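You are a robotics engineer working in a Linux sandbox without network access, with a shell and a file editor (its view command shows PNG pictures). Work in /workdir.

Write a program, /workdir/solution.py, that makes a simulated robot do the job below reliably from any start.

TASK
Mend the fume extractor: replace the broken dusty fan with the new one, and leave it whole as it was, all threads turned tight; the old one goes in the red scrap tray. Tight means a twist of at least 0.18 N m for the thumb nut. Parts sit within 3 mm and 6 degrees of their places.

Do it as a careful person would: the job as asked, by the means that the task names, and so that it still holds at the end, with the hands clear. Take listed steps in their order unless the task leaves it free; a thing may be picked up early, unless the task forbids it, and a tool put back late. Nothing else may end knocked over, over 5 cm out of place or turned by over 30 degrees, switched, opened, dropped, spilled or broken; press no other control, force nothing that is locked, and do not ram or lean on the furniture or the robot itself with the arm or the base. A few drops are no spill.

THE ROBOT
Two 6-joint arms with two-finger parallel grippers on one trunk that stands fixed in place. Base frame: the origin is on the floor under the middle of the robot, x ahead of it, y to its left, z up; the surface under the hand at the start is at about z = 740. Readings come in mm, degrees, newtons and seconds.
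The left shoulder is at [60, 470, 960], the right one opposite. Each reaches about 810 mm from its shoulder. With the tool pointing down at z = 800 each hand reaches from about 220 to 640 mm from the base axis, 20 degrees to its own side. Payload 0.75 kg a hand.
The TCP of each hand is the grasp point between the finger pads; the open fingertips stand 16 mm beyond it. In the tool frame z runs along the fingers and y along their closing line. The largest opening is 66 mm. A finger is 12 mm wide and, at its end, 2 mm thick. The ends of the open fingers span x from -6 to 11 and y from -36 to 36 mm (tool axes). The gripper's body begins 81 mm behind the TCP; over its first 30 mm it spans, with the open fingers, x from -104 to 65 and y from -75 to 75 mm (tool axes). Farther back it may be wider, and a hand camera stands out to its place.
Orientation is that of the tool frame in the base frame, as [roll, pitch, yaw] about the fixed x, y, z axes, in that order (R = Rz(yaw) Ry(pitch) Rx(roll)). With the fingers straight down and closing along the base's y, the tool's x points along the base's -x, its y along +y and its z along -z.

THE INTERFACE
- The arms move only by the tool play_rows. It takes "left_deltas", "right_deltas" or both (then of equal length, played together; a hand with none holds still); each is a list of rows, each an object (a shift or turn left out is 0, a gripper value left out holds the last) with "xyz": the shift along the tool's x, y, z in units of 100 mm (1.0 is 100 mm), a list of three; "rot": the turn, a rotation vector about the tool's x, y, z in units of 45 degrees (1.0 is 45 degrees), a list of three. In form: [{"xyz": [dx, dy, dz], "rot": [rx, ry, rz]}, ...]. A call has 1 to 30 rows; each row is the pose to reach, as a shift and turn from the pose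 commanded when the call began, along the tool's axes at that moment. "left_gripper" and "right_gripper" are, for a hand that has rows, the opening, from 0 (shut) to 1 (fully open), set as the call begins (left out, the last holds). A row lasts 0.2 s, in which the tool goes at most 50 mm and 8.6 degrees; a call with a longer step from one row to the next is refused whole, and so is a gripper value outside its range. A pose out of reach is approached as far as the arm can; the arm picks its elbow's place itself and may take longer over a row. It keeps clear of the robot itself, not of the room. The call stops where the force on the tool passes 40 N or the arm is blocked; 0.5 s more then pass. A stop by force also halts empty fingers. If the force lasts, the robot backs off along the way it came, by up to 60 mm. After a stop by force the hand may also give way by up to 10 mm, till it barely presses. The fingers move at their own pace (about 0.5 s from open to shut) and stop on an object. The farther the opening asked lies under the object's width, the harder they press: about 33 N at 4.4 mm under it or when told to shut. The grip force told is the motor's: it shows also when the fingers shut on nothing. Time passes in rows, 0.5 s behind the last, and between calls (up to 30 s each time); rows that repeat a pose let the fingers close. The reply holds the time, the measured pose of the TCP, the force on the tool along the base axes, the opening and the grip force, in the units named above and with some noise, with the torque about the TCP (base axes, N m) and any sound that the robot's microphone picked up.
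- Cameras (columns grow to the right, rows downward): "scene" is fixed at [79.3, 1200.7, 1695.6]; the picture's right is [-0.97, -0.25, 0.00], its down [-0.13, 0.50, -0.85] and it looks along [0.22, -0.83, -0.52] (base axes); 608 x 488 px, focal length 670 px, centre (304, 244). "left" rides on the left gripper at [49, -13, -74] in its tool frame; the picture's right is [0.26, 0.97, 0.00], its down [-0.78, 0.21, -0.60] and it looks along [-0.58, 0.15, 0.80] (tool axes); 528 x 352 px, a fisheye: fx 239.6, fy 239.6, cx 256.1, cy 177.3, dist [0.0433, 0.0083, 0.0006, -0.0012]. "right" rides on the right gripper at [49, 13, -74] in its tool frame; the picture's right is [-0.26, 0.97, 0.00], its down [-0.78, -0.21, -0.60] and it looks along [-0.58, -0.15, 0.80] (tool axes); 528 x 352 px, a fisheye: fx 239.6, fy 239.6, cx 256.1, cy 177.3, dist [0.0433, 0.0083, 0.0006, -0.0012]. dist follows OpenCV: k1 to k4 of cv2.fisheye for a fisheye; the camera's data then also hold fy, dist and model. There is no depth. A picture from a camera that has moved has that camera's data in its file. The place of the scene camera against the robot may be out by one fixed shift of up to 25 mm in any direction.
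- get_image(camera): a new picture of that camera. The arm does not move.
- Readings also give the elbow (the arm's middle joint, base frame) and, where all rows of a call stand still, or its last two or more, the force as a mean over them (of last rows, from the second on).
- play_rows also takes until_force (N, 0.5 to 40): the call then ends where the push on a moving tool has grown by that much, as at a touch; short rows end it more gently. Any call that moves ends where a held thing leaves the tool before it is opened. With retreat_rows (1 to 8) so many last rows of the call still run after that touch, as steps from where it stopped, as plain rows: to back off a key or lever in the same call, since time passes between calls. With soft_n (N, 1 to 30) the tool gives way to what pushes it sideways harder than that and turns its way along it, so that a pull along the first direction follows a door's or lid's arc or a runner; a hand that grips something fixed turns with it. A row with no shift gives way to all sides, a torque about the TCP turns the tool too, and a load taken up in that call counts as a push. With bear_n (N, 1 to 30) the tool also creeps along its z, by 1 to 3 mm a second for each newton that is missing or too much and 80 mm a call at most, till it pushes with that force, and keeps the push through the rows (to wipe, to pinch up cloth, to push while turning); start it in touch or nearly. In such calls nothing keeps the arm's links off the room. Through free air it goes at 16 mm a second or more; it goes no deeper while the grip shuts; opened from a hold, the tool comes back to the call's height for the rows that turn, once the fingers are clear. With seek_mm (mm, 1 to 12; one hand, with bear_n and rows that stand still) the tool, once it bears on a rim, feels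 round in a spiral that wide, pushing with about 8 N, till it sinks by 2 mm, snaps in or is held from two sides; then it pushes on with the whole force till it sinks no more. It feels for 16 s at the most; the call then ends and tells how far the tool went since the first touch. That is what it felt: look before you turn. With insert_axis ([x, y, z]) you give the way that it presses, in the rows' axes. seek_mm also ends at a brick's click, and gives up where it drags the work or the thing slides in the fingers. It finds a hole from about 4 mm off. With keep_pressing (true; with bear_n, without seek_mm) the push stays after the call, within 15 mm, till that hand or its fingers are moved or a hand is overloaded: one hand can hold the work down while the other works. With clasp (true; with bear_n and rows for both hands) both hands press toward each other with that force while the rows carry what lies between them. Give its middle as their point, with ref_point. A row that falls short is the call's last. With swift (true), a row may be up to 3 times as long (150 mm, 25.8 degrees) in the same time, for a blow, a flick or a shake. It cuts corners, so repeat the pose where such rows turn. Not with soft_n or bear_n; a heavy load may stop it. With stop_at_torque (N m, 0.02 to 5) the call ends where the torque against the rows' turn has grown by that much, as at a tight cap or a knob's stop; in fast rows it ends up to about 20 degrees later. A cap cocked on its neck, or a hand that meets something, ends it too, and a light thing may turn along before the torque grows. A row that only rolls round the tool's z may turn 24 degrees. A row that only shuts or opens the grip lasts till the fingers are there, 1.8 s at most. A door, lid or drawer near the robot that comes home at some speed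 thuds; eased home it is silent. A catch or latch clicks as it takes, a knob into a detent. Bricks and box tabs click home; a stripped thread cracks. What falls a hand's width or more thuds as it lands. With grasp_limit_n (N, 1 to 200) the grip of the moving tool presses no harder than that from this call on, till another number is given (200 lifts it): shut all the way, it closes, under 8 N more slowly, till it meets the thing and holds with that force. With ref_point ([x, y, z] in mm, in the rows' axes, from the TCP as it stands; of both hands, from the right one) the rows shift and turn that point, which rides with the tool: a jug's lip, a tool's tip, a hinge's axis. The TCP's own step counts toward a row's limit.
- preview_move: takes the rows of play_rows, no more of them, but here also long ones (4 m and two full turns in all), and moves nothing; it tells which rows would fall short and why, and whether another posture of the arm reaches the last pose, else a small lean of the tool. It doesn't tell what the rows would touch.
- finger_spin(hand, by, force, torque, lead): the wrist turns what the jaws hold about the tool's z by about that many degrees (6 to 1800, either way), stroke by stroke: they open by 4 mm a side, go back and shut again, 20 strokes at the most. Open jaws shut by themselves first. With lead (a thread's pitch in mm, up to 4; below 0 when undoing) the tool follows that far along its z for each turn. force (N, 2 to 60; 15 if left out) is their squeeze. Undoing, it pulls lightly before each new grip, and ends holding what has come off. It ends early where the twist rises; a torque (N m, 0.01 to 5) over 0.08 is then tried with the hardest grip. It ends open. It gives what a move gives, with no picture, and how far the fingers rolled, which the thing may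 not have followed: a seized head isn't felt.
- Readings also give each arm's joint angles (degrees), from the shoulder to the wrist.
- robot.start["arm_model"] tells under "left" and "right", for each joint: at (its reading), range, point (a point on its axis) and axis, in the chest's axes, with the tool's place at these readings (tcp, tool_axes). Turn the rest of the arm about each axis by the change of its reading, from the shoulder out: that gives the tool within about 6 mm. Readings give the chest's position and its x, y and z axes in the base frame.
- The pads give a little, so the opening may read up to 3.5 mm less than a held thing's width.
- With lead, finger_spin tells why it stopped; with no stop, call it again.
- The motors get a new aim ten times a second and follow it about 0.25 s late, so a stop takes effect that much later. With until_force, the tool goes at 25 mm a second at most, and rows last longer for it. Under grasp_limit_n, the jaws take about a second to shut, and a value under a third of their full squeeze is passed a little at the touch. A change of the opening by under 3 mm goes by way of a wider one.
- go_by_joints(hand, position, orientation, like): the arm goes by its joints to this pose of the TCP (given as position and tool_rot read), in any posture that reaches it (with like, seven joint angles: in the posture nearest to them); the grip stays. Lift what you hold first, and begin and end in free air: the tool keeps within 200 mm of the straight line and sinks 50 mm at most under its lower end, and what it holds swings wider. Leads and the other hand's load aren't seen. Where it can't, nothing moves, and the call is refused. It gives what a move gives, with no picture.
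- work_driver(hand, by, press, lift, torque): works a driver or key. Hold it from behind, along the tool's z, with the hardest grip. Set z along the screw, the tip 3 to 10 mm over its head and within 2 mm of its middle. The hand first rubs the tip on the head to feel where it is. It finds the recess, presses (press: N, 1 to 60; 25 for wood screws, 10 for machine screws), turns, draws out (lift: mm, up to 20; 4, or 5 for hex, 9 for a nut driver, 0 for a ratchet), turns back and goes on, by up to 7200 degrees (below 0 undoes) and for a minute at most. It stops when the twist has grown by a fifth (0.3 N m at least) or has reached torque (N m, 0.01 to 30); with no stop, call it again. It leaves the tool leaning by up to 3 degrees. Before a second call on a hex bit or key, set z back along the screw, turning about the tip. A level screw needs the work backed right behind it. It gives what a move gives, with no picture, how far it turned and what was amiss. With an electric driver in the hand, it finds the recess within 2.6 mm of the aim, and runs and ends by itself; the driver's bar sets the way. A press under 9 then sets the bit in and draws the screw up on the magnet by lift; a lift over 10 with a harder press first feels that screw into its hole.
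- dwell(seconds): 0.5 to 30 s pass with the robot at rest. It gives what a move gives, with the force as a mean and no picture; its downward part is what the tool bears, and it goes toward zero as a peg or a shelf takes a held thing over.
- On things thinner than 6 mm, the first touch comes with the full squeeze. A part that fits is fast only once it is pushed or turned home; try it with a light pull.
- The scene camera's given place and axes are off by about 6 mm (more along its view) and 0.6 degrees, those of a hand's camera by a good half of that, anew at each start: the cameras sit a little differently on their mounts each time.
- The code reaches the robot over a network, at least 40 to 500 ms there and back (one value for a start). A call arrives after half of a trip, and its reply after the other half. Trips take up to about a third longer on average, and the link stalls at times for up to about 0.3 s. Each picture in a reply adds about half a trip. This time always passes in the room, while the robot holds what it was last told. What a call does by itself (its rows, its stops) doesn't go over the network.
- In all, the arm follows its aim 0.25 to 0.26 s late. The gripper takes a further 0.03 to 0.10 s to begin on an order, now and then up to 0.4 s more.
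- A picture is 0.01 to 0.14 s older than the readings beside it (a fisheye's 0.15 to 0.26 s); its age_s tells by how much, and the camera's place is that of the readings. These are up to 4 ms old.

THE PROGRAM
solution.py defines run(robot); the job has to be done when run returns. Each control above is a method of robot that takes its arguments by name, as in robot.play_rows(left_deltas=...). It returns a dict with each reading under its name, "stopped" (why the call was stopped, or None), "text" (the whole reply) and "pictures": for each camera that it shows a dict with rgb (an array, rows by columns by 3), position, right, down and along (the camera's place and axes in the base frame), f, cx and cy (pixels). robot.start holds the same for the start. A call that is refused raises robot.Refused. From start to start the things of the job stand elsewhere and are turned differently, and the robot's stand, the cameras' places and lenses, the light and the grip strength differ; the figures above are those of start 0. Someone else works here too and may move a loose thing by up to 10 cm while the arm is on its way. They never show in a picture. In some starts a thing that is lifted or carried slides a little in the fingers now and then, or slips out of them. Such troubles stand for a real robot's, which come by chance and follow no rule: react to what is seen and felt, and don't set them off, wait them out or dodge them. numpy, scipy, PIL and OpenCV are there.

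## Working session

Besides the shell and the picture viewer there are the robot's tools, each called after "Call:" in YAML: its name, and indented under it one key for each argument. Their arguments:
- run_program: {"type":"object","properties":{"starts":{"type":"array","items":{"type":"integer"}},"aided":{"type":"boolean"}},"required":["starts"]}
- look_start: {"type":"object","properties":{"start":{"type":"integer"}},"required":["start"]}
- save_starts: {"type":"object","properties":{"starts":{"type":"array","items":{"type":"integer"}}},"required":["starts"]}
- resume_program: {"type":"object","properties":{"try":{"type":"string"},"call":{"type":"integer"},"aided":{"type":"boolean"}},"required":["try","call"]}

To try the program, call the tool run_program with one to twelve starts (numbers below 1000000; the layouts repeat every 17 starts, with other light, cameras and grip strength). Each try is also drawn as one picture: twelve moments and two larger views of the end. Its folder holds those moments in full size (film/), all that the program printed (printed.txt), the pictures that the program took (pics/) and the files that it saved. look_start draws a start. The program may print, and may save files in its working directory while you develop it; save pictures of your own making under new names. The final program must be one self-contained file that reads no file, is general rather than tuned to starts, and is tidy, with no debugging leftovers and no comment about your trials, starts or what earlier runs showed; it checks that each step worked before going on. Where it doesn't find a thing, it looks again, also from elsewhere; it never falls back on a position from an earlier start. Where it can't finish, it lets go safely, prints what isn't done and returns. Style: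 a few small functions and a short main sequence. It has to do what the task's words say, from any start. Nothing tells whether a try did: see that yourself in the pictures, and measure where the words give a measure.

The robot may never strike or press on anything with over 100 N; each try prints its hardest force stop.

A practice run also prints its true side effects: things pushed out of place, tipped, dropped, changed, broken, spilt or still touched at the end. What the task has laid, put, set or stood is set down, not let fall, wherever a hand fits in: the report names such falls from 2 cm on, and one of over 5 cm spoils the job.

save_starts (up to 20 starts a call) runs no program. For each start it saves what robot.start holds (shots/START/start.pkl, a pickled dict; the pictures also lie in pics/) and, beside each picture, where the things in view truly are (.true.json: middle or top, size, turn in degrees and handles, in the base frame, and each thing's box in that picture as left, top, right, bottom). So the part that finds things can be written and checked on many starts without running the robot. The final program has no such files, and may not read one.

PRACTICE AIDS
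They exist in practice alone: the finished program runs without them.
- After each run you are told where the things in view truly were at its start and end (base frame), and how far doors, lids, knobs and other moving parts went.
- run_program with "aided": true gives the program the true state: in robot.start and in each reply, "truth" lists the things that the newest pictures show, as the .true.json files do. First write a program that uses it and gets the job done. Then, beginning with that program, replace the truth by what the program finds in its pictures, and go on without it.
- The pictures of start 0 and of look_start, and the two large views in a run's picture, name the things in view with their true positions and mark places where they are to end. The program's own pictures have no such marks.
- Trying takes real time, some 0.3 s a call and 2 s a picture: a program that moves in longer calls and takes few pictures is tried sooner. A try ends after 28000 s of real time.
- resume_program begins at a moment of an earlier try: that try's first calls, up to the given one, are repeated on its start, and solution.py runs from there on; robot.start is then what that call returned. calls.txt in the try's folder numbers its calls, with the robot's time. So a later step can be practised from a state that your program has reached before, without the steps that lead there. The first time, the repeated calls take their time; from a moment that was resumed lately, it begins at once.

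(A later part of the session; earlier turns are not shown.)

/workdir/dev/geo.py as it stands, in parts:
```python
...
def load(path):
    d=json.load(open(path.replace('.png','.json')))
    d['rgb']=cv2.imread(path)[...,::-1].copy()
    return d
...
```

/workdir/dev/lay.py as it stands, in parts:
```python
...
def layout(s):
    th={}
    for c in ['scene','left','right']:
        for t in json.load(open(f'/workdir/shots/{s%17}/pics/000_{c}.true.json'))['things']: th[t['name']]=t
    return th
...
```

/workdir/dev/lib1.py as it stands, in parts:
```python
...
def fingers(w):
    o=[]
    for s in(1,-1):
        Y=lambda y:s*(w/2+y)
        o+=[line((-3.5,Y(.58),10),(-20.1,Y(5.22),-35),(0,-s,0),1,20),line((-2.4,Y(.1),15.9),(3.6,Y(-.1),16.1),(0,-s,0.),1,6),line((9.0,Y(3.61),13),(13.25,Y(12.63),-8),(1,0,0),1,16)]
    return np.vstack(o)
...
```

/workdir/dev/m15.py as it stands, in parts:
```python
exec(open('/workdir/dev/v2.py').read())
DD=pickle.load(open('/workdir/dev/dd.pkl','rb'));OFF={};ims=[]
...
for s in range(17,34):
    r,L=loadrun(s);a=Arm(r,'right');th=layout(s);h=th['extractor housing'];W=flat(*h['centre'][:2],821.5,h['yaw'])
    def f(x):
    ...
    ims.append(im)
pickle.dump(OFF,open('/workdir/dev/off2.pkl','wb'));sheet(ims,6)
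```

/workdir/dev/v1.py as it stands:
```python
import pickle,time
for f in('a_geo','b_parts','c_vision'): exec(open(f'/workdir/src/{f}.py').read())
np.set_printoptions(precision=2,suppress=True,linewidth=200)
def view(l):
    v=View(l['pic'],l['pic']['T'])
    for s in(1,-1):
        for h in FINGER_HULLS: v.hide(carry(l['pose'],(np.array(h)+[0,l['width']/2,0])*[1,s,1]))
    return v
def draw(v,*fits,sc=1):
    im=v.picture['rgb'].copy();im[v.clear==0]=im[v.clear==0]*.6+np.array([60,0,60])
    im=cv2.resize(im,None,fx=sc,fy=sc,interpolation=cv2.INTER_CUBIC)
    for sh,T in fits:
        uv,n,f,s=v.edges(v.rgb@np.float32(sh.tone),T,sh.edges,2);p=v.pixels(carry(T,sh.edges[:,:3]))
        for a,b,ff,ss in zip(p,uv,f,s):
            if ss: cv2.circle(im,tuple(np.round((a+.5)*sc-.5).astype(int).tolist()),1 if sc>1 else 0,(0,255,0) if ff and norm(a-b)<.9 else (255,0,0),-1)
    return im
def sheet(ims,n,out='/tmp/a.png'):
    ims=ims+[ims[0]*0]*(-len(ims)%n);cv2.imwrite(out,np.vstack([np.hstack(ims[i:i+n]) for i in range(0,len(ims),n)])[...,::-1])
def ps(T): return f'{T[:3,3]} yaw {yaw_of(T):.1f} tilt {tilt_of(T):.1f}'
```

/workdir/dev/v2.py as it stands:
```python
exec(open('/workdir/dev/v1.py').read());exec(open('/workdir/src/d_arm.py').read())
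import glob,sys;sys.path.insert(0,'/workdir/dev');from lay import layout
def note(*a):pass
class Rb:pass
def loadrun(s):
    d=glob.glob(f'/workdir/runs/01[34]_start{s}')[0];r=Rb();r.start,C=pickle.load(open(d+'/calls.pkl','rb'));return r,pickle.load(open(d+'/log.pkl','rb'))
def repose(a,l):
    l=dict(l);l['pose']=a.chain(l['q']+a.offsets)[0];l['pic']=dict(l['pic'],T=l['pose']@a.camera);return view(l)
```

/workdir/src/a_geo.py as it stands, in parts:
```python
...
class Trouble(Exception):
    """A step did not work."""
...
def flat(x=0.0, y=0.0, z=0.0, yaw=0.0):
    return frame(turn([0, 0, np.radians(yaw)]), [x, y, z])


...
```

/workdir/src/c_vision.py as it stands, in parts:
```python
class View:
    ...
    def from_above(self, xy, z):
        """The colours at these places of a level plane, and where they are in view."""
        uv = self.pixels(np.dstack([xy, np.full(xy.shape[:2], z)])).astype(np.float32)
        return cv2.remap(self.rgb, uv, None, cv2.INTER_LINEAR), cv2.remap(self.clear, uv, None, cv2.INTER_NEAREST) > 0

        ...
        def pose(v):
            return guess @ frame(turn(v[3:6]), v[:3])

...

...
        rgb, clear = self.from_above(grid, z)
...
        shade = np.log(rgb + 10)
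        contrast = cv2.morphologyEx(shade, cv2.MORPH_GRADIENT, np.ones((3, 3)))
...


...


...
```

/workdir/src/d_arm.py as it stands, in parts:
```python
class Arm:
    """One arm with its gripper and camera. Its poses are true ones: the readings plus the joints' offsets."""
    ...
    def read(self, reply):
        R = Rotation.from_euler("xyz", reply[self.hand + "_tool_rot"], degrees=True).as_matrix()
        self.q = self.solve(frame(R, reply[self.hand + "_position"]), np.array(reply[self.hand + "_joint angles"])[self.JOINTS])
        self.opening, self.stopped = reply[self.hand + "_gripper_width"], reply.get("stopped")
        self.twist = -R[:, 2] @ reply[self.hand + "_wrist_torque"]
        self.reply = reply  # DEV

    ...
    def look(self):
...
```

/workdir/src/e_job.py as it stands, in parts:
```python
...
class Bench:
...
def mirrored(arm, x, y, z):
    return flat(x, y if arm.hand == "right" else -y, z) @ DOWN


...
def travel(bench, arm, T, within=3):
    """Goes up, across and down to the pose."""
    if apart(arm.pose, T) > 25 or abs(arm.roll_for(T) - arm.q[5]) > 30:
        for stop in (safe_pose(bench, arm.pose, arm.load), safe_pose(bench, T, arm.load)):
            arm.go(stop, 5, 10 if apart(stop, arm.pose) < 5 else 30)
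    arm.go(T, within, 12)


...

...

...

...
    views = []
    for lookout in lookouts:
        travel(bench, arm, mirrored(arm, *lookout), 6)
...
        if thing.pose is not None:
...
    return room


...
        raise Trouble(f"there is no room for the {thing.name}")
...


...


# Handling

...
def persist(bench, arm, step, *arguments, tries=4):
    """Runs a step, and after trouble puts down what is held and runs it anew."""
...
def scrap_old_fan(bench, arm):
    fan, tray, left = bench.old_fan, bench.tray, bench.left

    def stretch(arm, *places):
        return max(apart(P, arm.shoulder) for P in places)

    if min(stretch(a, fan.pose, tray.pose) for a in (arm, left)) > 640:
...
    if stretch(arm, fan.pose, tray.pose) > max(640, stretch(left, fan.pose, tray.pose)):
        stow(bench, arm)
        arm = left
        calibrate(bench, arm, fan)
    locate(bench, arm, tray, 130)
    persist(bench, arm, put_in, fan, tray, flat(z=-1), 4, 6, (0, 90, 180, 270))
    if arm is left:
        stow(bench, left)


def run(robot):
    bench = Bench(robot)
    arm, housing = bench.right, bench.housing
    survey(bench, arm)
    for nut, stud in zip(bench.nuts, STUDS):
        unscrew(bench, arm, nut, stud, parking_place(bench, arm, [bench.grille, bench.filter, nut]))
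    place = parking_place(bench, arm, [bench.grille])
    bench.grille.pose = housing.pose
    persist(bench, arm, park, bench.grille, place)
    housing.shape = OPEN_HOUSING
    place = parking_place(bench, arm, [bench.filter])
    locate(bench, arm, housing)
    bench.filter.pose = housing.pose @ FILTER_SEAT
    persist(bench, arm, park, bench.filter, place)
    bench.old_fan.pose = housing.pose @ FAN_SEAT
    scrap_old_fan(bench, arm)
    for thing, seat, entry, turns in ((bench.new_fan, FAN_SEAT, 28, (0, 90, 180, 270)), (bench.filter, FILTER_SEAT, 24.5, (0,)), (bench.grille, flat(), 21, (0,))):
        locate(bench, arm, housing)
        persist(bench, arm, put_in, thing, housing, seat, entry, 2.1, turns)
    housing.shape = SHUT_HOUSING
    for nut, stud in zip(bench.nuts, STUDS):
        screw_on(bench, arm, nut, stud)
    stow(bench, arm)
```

View /tmp/a.png

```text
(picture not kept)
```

```bash
cd /workdir/src; python3 - <<'E'
s=open('c_vision.py').read()
a=s.index('    def room(')
s=s[:a]+'''    def clutter(self, grid, z):
        """Which places of the table are well in view, and which of those are not bare."""
        rgb, clear = self.from_above(grid, z)
        clear &= norm(grid - self.pose[:2, 3] - [80, 0], axis=2) < 290
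        shade = np.log(rgb + 10)
        contrast = cv2.morphologyEx(shade, cv2.MORPH_GRADIENT, np.ones((3, 3)))
        even = clear & (contrast[..., 1] < .18) & (contrast.max(2) < .5)
        bare = even & (abs(shade[..., 1] - np.median(shade[even, 1])) < .55)
        return clear, cv2.morphologyEx(np.uint8(clear & ~bare), cv2.MORPH_OPEN, np.ones((2, 2))) > 0


GRID = np.moveaxis(np.mgrid[140:700:4, -760:300:4], 0, -1).astype(float)


def room_map(views, z):
    """For each place of GRID: how far around it the table is seen to be bare."""
    seen, cluttered = np.any([view.clutter(GRID, z) for view in views], axis=0)
    room = 4 * cv2.distanceTransform(np.pad(np.uint8(seen & ~cluttered), 1), cv2.DIST_L2, 5)[1:-1, 1:-1]
    _, patches = cv2.connectedComponents(np.uint8(room > 16))
    below = np.array([norm(GRID - view.pose[:2, 3], axis=2) < 90 for view in views]).any(0)
    return room * np.isin(patches, patches[below & (patches > 0)])

'''
open('c_vision.py','w').write(s)
s=open('e_job.py').read()
a=s.index('def free_places');b=s.index('# Handling')
s=s[:a]+'''def scan_room(bench, arm, lookouts):
    views = []
    for lookout in lookouts:
        travel(bench, arm, mirrored(arm, *lookout), 6)
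        views.append(arm.look())
    room = room_map(views, bench.table)
    for thing in bench.nuts:
        if thing.pose is not None:
            room = np.minimum(room, norm(GRID - thing.pose[:2, 3], axis=2) - 35)
    return room


def best_place(bench, thing, room, cost):
    """The cheapest place with room for the thing and for the fingers."""
    cost = np.where(room > max(thing.shape.radius + 8, 45), cost, np.inf)
    if cost.min() == np.inf:
        raise Trouble(f"there is no room for the {thing.name}")
    return flat(*GRID[np.unravel_index(cost.argmin(), cost.shape)], bench.table + thing.shape.depth)


def parking_place(bench, arm, things):
    """A place for the last of the things, that leaves room for those before it."""
    room = scan_room(bench, arm, LOOKOUTS[:4])
    out, off = (norm(GRID - T[:2, 3], axis=2) for T in (arm.shoulder, bench.housing.pose))
    for thing in things:
        place = best_place(bench, thing, room, np.where((out > 215) & (out < 520) & (off > 195), off + .5 * out, np.inf))
        room = np.minimum(room, norm(GRID - place[:2, 3], axis=2) - thing.shape.radius - 8)
    note("park", thing.name, place)  # DEV
    return place


'''+s[b:]
s=s.replace("LOOKOUTS = [(300, -240, 1050), (370, -80, 1050), (440, -260, 1050), (440, -470, 1050), (270, -500, 1050), (240, -30, 1050)]",
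"LOOKOUTS = [(270, -260, 1050), (440, -240, 1050), (440, -470, 1050), (260, -500, 1050), (360, -70, 1050), (240, -20, 1050)]")
s=s.replace("""        places = free_places(bench, arm, fan, LOOKOUTS[5])
        persist(bench, arm, park, fan, min(places, key=lambda P: max(stretch(arm, P), stretch(left, P))))
""","""        farther = np.maximum(*(norm(GRID - a.shoulder[:2, 3], axis=2) for a in (arm, left)))
        persist(bench, arm, park, fan, best_place(bench, fan, scan_room(bench, arm, LOOKOUTS[4:]), farther))
""")
s=s.replace("parking_place(bench, nut))","parking_place(bench, arm, [bench.grille, bench.filter, nut]))").replace("parking_place(bench, bench.grille)","parking_place(bench, arm, [bench.grille])").replace("parking_place(bench, bench.filter)","parking_place(bench, arm, [bench.filter])")
open('e_job.py','w').write(s)
E
cat > ../dev/m16.py <<'E'
exec(open('/workdir/dev/v2.py').read())
OFF=pickle.load(open('/workdir/dev/off2.pkl','rb'));ims=[]
for s in range(17,34):
    r,L=loadrun(s);a=Arm(r,'right');a.offsets=OFF[s];V=[repose(a,l) for l in L[1:5]];rm=room_map(V,740);im=np.zeros((*rm.shape,3))
    for v in V: c,ok=v.from_above(GRID,740);im[ok]=c[ok]
    im[rm==0]*=.45;h=layout(s)['extractor housing']['centre'][:2];out=norm(GRID-[60,-470],axis=2);off=norm(GRID-h,axis=2);P=[]
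    for rad in(93.6,73.5,13,13):
        c=np.where((out>215)&(out<520)&(off>195)&(rm>max(rad+8,45)),off+.5*out,np.inf)
        if c.min()==np.inf: print(s,'no room',rad);continue
        p=GRID[np.unravel_index(c.argmin(),c.shape)];d=norm(GRID-p,axis=2);im[abs(d-rad)<3]=[0,0,255];rm=np.minimum(rm,d-max(rad+8,35))
    ims.append(cv2.resize(np.ascontiguousarray(im.transpose(1,0,2)[::-1][50:]).astype(np.uint8),None,fx=1.7,fy=1.7))
sheet(ims,6)
E
python3 ../dev/m16.py
```

```text
(no output)
```

View /tmp/a.png

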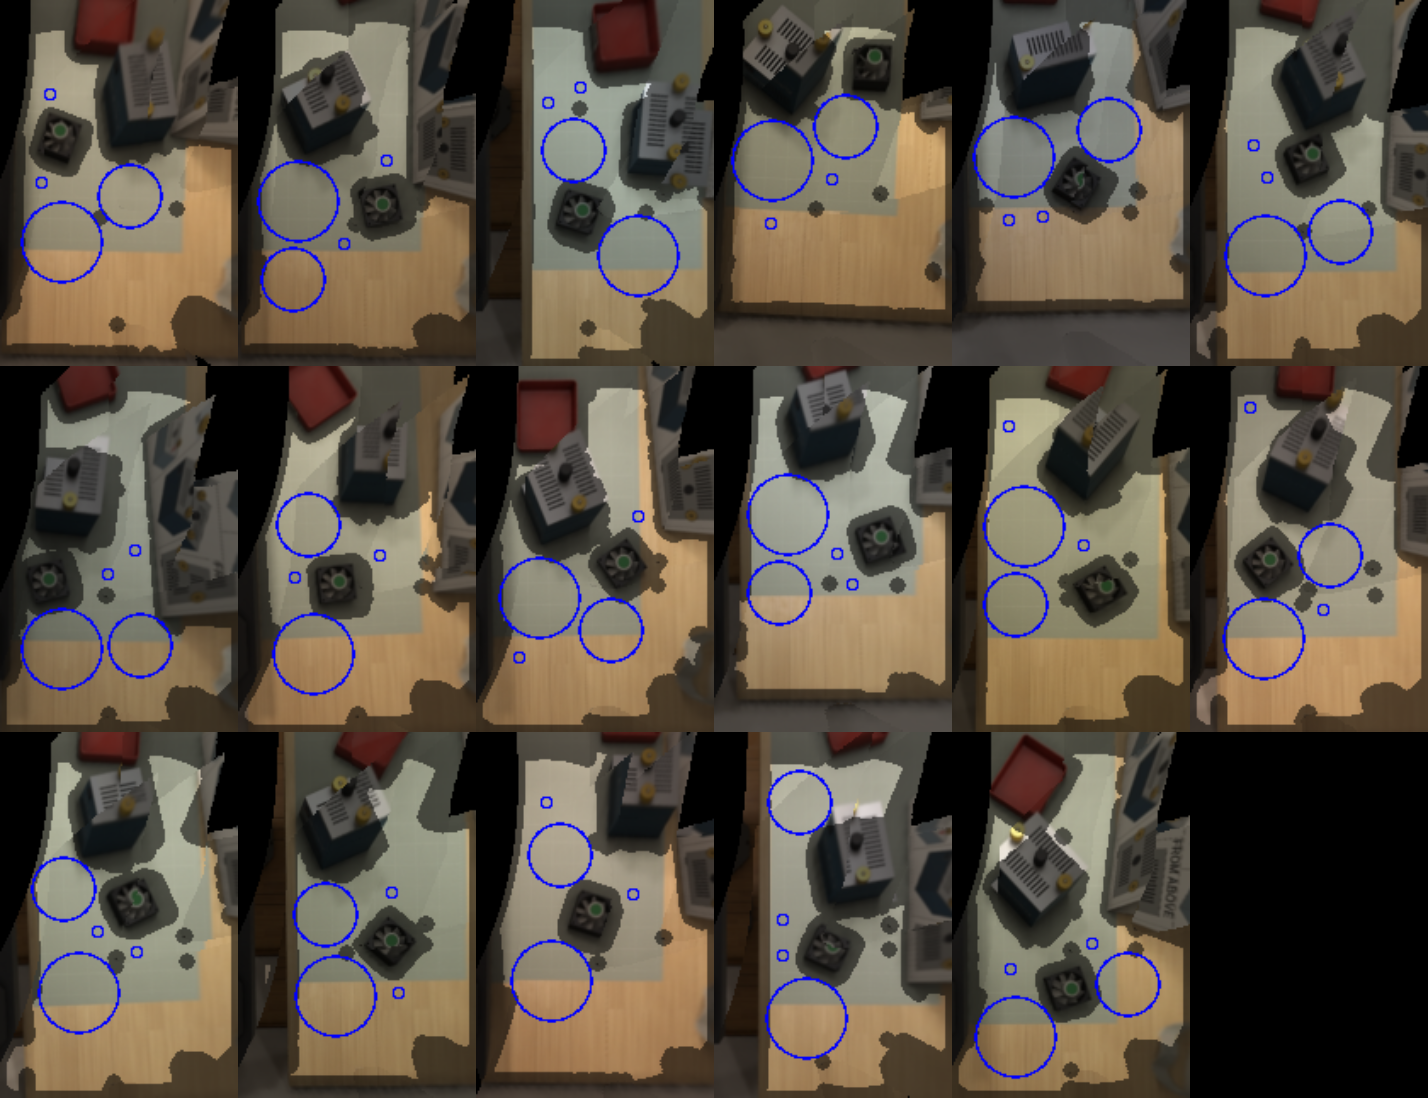

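```bash
cd /workdir; ls; ls src dev runs; wc -l src/*; cat dev/mk.sh; cat src/a_geo.py src/b_parts.py
```

```text
__pycache__
dev
mont.py
pics
runs
shots
show.py
solution.py
src
start0
tile.py
dev:
dd.pkl
fing.pkl
fits.pkl
geo.py
lay.py
lib0.py
lib1.py
m1.py
m10.py
m11.py
m12.py
m13.py
m14.py
m15.py
m16.py
m2.py
m3.py
m4.py
m5.py
m6.py
m7.py
m8.py
m9.py
main1.py
main2.py
main3.py
mk.sh
mkstate.py
off.pkl
off2.pkl
state0.pkl
t1.py
t2.py
t3.py
t4.py
v1.py
v2.py

runs:
002_start0
003_start0
003_start1
003_start5
004_start0
005_start1
006_start0
007_start0
008_start0
009_start0
010_start0
011_start0
012_start0
013_start17
013_start18
013_start19
013_start20
013_start21
013_start22
013_start23
013_start24
013_start25
014_start26
014_start27
014_start28
014_start29
014_start30
014_start31
014_start32
014_start33

src:
a_geo.py
b_parts.py
c_vision.py
d_arm.py
e_job.py
z_dev.py
   69 src/a_geo.py
   81 src/b_parts.py
  128 src/c_vision.py
  170 src/d_arm.py
  474 src/e_job.py
   36 src/z_dev.py
  958 total
#!/bin/bash
# mk.sh trialfile|- [try call]
cd /workdir/src; R=None; [ -n "$3" ] && R="('$2',$3)"
(cat [a-y]_*.py; echo "RESUME=$R"; cat z_dev.py; [ "$1" != - ] && cat ../dev/$1) > ../solution.py; python3 -m py_compile ../solution.py
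"""Replaces the fan of a fume extractor, guided by the hand cameras."""
from dataclasses import dataclass, replace

import cv2
import numpy as np
from numpy.linalg import inv, norm
from scipy.ndimage import map_coordinates
from scipy.optimize import least_squares
from scipy.spatial.transform import Rotation

TABLE = 740.0
DOWN = np.diag([-1.0, 1, -1, 1])


class Trouble(Exception):
    """A step did not work."""


# Poses are 4 x 4 matrices, in mm; angles are in degrees.

def frame(R, p):
    T = np.eye(4)
    T[:3, :3], T[:3, 3] = R, p
    return T


def turn(radians):
    return cv2.Rodrigues(np.asarray(radians, float))[0]


def rotvec(R):
    return Rotation.from_matrix(R).as_rotvec()


def flat(x=0.0, y=0.0, z=0.0, yaw=0.0):
    return frame(turn([0, 0, np.radians(yaw)]), [x, y, z])


def pitch(angle):
    return frame(turn([0, np.radians(angle), 0]), 0)


def carry(T, points):
    return np.asarray(points, float) @ T[:3, :3].T + T[:3, 3]


def up(T, height):
    return flat(z=height) @ T


def yaw_of(T):
    return np.degrees(np.arctan2(T[1, 0] - T[0, 1], T[0, 0] + T[1, 1]))


def tilt_of(T):
    return np.degrees(np.arccos(min(1, abs(T[2, 2]))))


def level(T):
    return flat(*T[:3, 3], yaw_of(T))


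def wrap(angle, period=360):
    return (angle + period / 2) % period - period / 2


def apart(A, B):
    return norm(A[:2, 3] - B[:2, 3])


# An edge model has one row a point: place, outward normal, tangent, sign of the step in tone going
# outward (0: either), and whether it shows only toward the camera (1), only away (-1) or always (0).

def line(a, b, out, sign, n, side=0):
    a, b = np.array(a, float), np.array(b, float)
    rest = np.r_[out, (b - a) / norm(b - a), sign, side]
    return np.c_[a + np.outer((np.arange(n) + .5) / n, b - a), np.tile(rest, (n, 1))]


def box(w, h, sign, x=0, y=0, z=0, side=0, step=4):
    rows = []
    for s in (1, -1):
        u, v = x + s * w / 2, y + s * h / 2
        rows.append(line((x - w / 2, v, z), (x + w / 2, v, z), (0, s, 0), sign, max(1, w // step), side))
        rows.append(line((u, y - h / 2, z), (u, y + h / 2, z), (s, 0, 0), sign, max(1, h // step), side))
    return np.vstack(rows)


def ring(r, sign, n, x=0, y=0, z=0, side=0):
    a = np.arange(n) * 2 * np.pi / n
    c, s, o = np.cos(a), np.sin(a), np.zeros(n)
    return np.c_[x + r * c, y + r * s, z + o, c, s, o, -s, c, o, o + sign, o + side]


@dataclass(eq=False)
class Shape:
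    """A kind of part. Its frame lies in the middle of its broad upper face."""
    edges: np.ndarray
    size: tuple                     # of that face
    depth: float                    # from that face down to the underside
    period: int                     # the turn after which it looks the same (0: round)
    handle: float = 0.0             # width of what the fingers take it by
    hold: float = 0.0               # height of the TCP over the face when it is held
    grip_step: int = 15             # the turn between two ways to take it
    tone: tuple = (.33, .33, .33)   # weights of red, green and blue that bring its edges out
    colour: tuple = (1, 1, 1)       # weights whose sum is above 0 near its middle

    @property
    def radius(self):
        return norm(self.size) / 2 if self.period else self.size[0] / 2


SLOTS = [box(4, 32, 1, x, y) for x in range(-45, 46, 9) for y in (-32, 32)]
CORNER_HOLES = [ring(2.2, 1, 6, x, y) for x in (-35, 35) for y in (-35, 35)]
GRILLE = Shape(np.vstack([box(142, 122, 0), *SLOTS]), (142, 122), 4, 180, handle=23, hold=20)
FILTER = Shape(np.vstack([box(104, 104, -1, side=-1), box(91, 37, 1, y=27), box(91, 37, 1, y=-27)]),
               (104, 104), 10.5, 180, handle=12, hold=18, grip_step=180)
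FAN = Shape(np.vstack([box(80, 80, 0, step=3), ring(37.5, 1, 48), *CORNER_HOLES, ring(16.5, -1, 32, z=12),
                       ring(13, 1, 32, z=12)]), (80, 80), 25, 90, handle=33, hold=18)
NEW_FAN = replace(FAN, colour=(-.68, 1, -.68))
NUT = Shape(np.vstack([ring(12.45, -1, 48, side=-1), ring(12.45, -1, 48, z=-10, side=1), ring(3.5, 1, 16)]),
            (26, 26), 15, 0, handle=24.5, hold=3, tone=(0, 1, -1.4), colour=(0, 1, -1.8))
TRAY = Shape(np.vstack([box(150, 130, -1, side=-1), box(150, 130, -1, z=-30, side=1)]),
             (150, 130), 30, 180, tone=(1, -1, 0), colour=(1, -1.9, 0))
# The extractor's frame is that of the grille in its place, also while it is open.
SHUT_HOUSING = replace(GRILLE, depth=81.5)
OPEN_HOUSING = replace(SHUT_HOUSING, tone=(-1, 0, 1), colour=(-1.4, 0, 1),
                       edges=np.vstack([box(142, 122, -1, z=-4.8), box(106, 106, 1, z=-4.8)]))
FILTER_SEAT, FAN_SEAT, STUDS = flat(z=-18.8), flat(z=-43), [flat(x, 0, 15.2) for x in (62, -62)]
STUD_HEIGHT, THREAD_TURNS, THREAD_PITCH = 17, 6, 1.0


def finger_edges(opening):
    rows = []
    for s in (1, -1):
        def at(x, y, z):
            return x, s * (opening / 2 + y), z
        rows += [line(at(-3.5, .58, 10), at(-20.1, 5.22, -35), (0, -s, 0), 1, 20),
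                 line(at(-2.4, .1, 15.9), at(3.6, -.1, 16.1), (0, -s, 0), 1, 6),
                 line(at(9, 3.61, 13), at(13.25, 12.63, -8), (1, 0, 0), 1, 16)]
    return np.vstack(rows)


FINGER_HULLS = ([(-3.5, 0, 16), (4, 0, 16), (9, 3, 16), (15, 17, -18), (-20, 5, -35), (-36, 8, -76), (0, 25, -76)],
                [(15, 14, -16), (16, 31, -20), (20, 42, -38), (0, 80, -76), (-36, 20, -76)])
# Points on the underside of the gripper's body, of its camera and of the fingers' backs, in the tool's frame.
HAND = np.array([(x, y, -81) for x in np.linspace(-104, 65, 5) for y in np.linspace(-75, 75, 5)]
                + [(x, y, -58) for x in (45, 85) for y in (-30, 30)]
                + [(x, y * (26 + .45 * h), 16 - h) for x in (-10, 10) for y in (-1, 1) for h in (0, 30, 60)])
```

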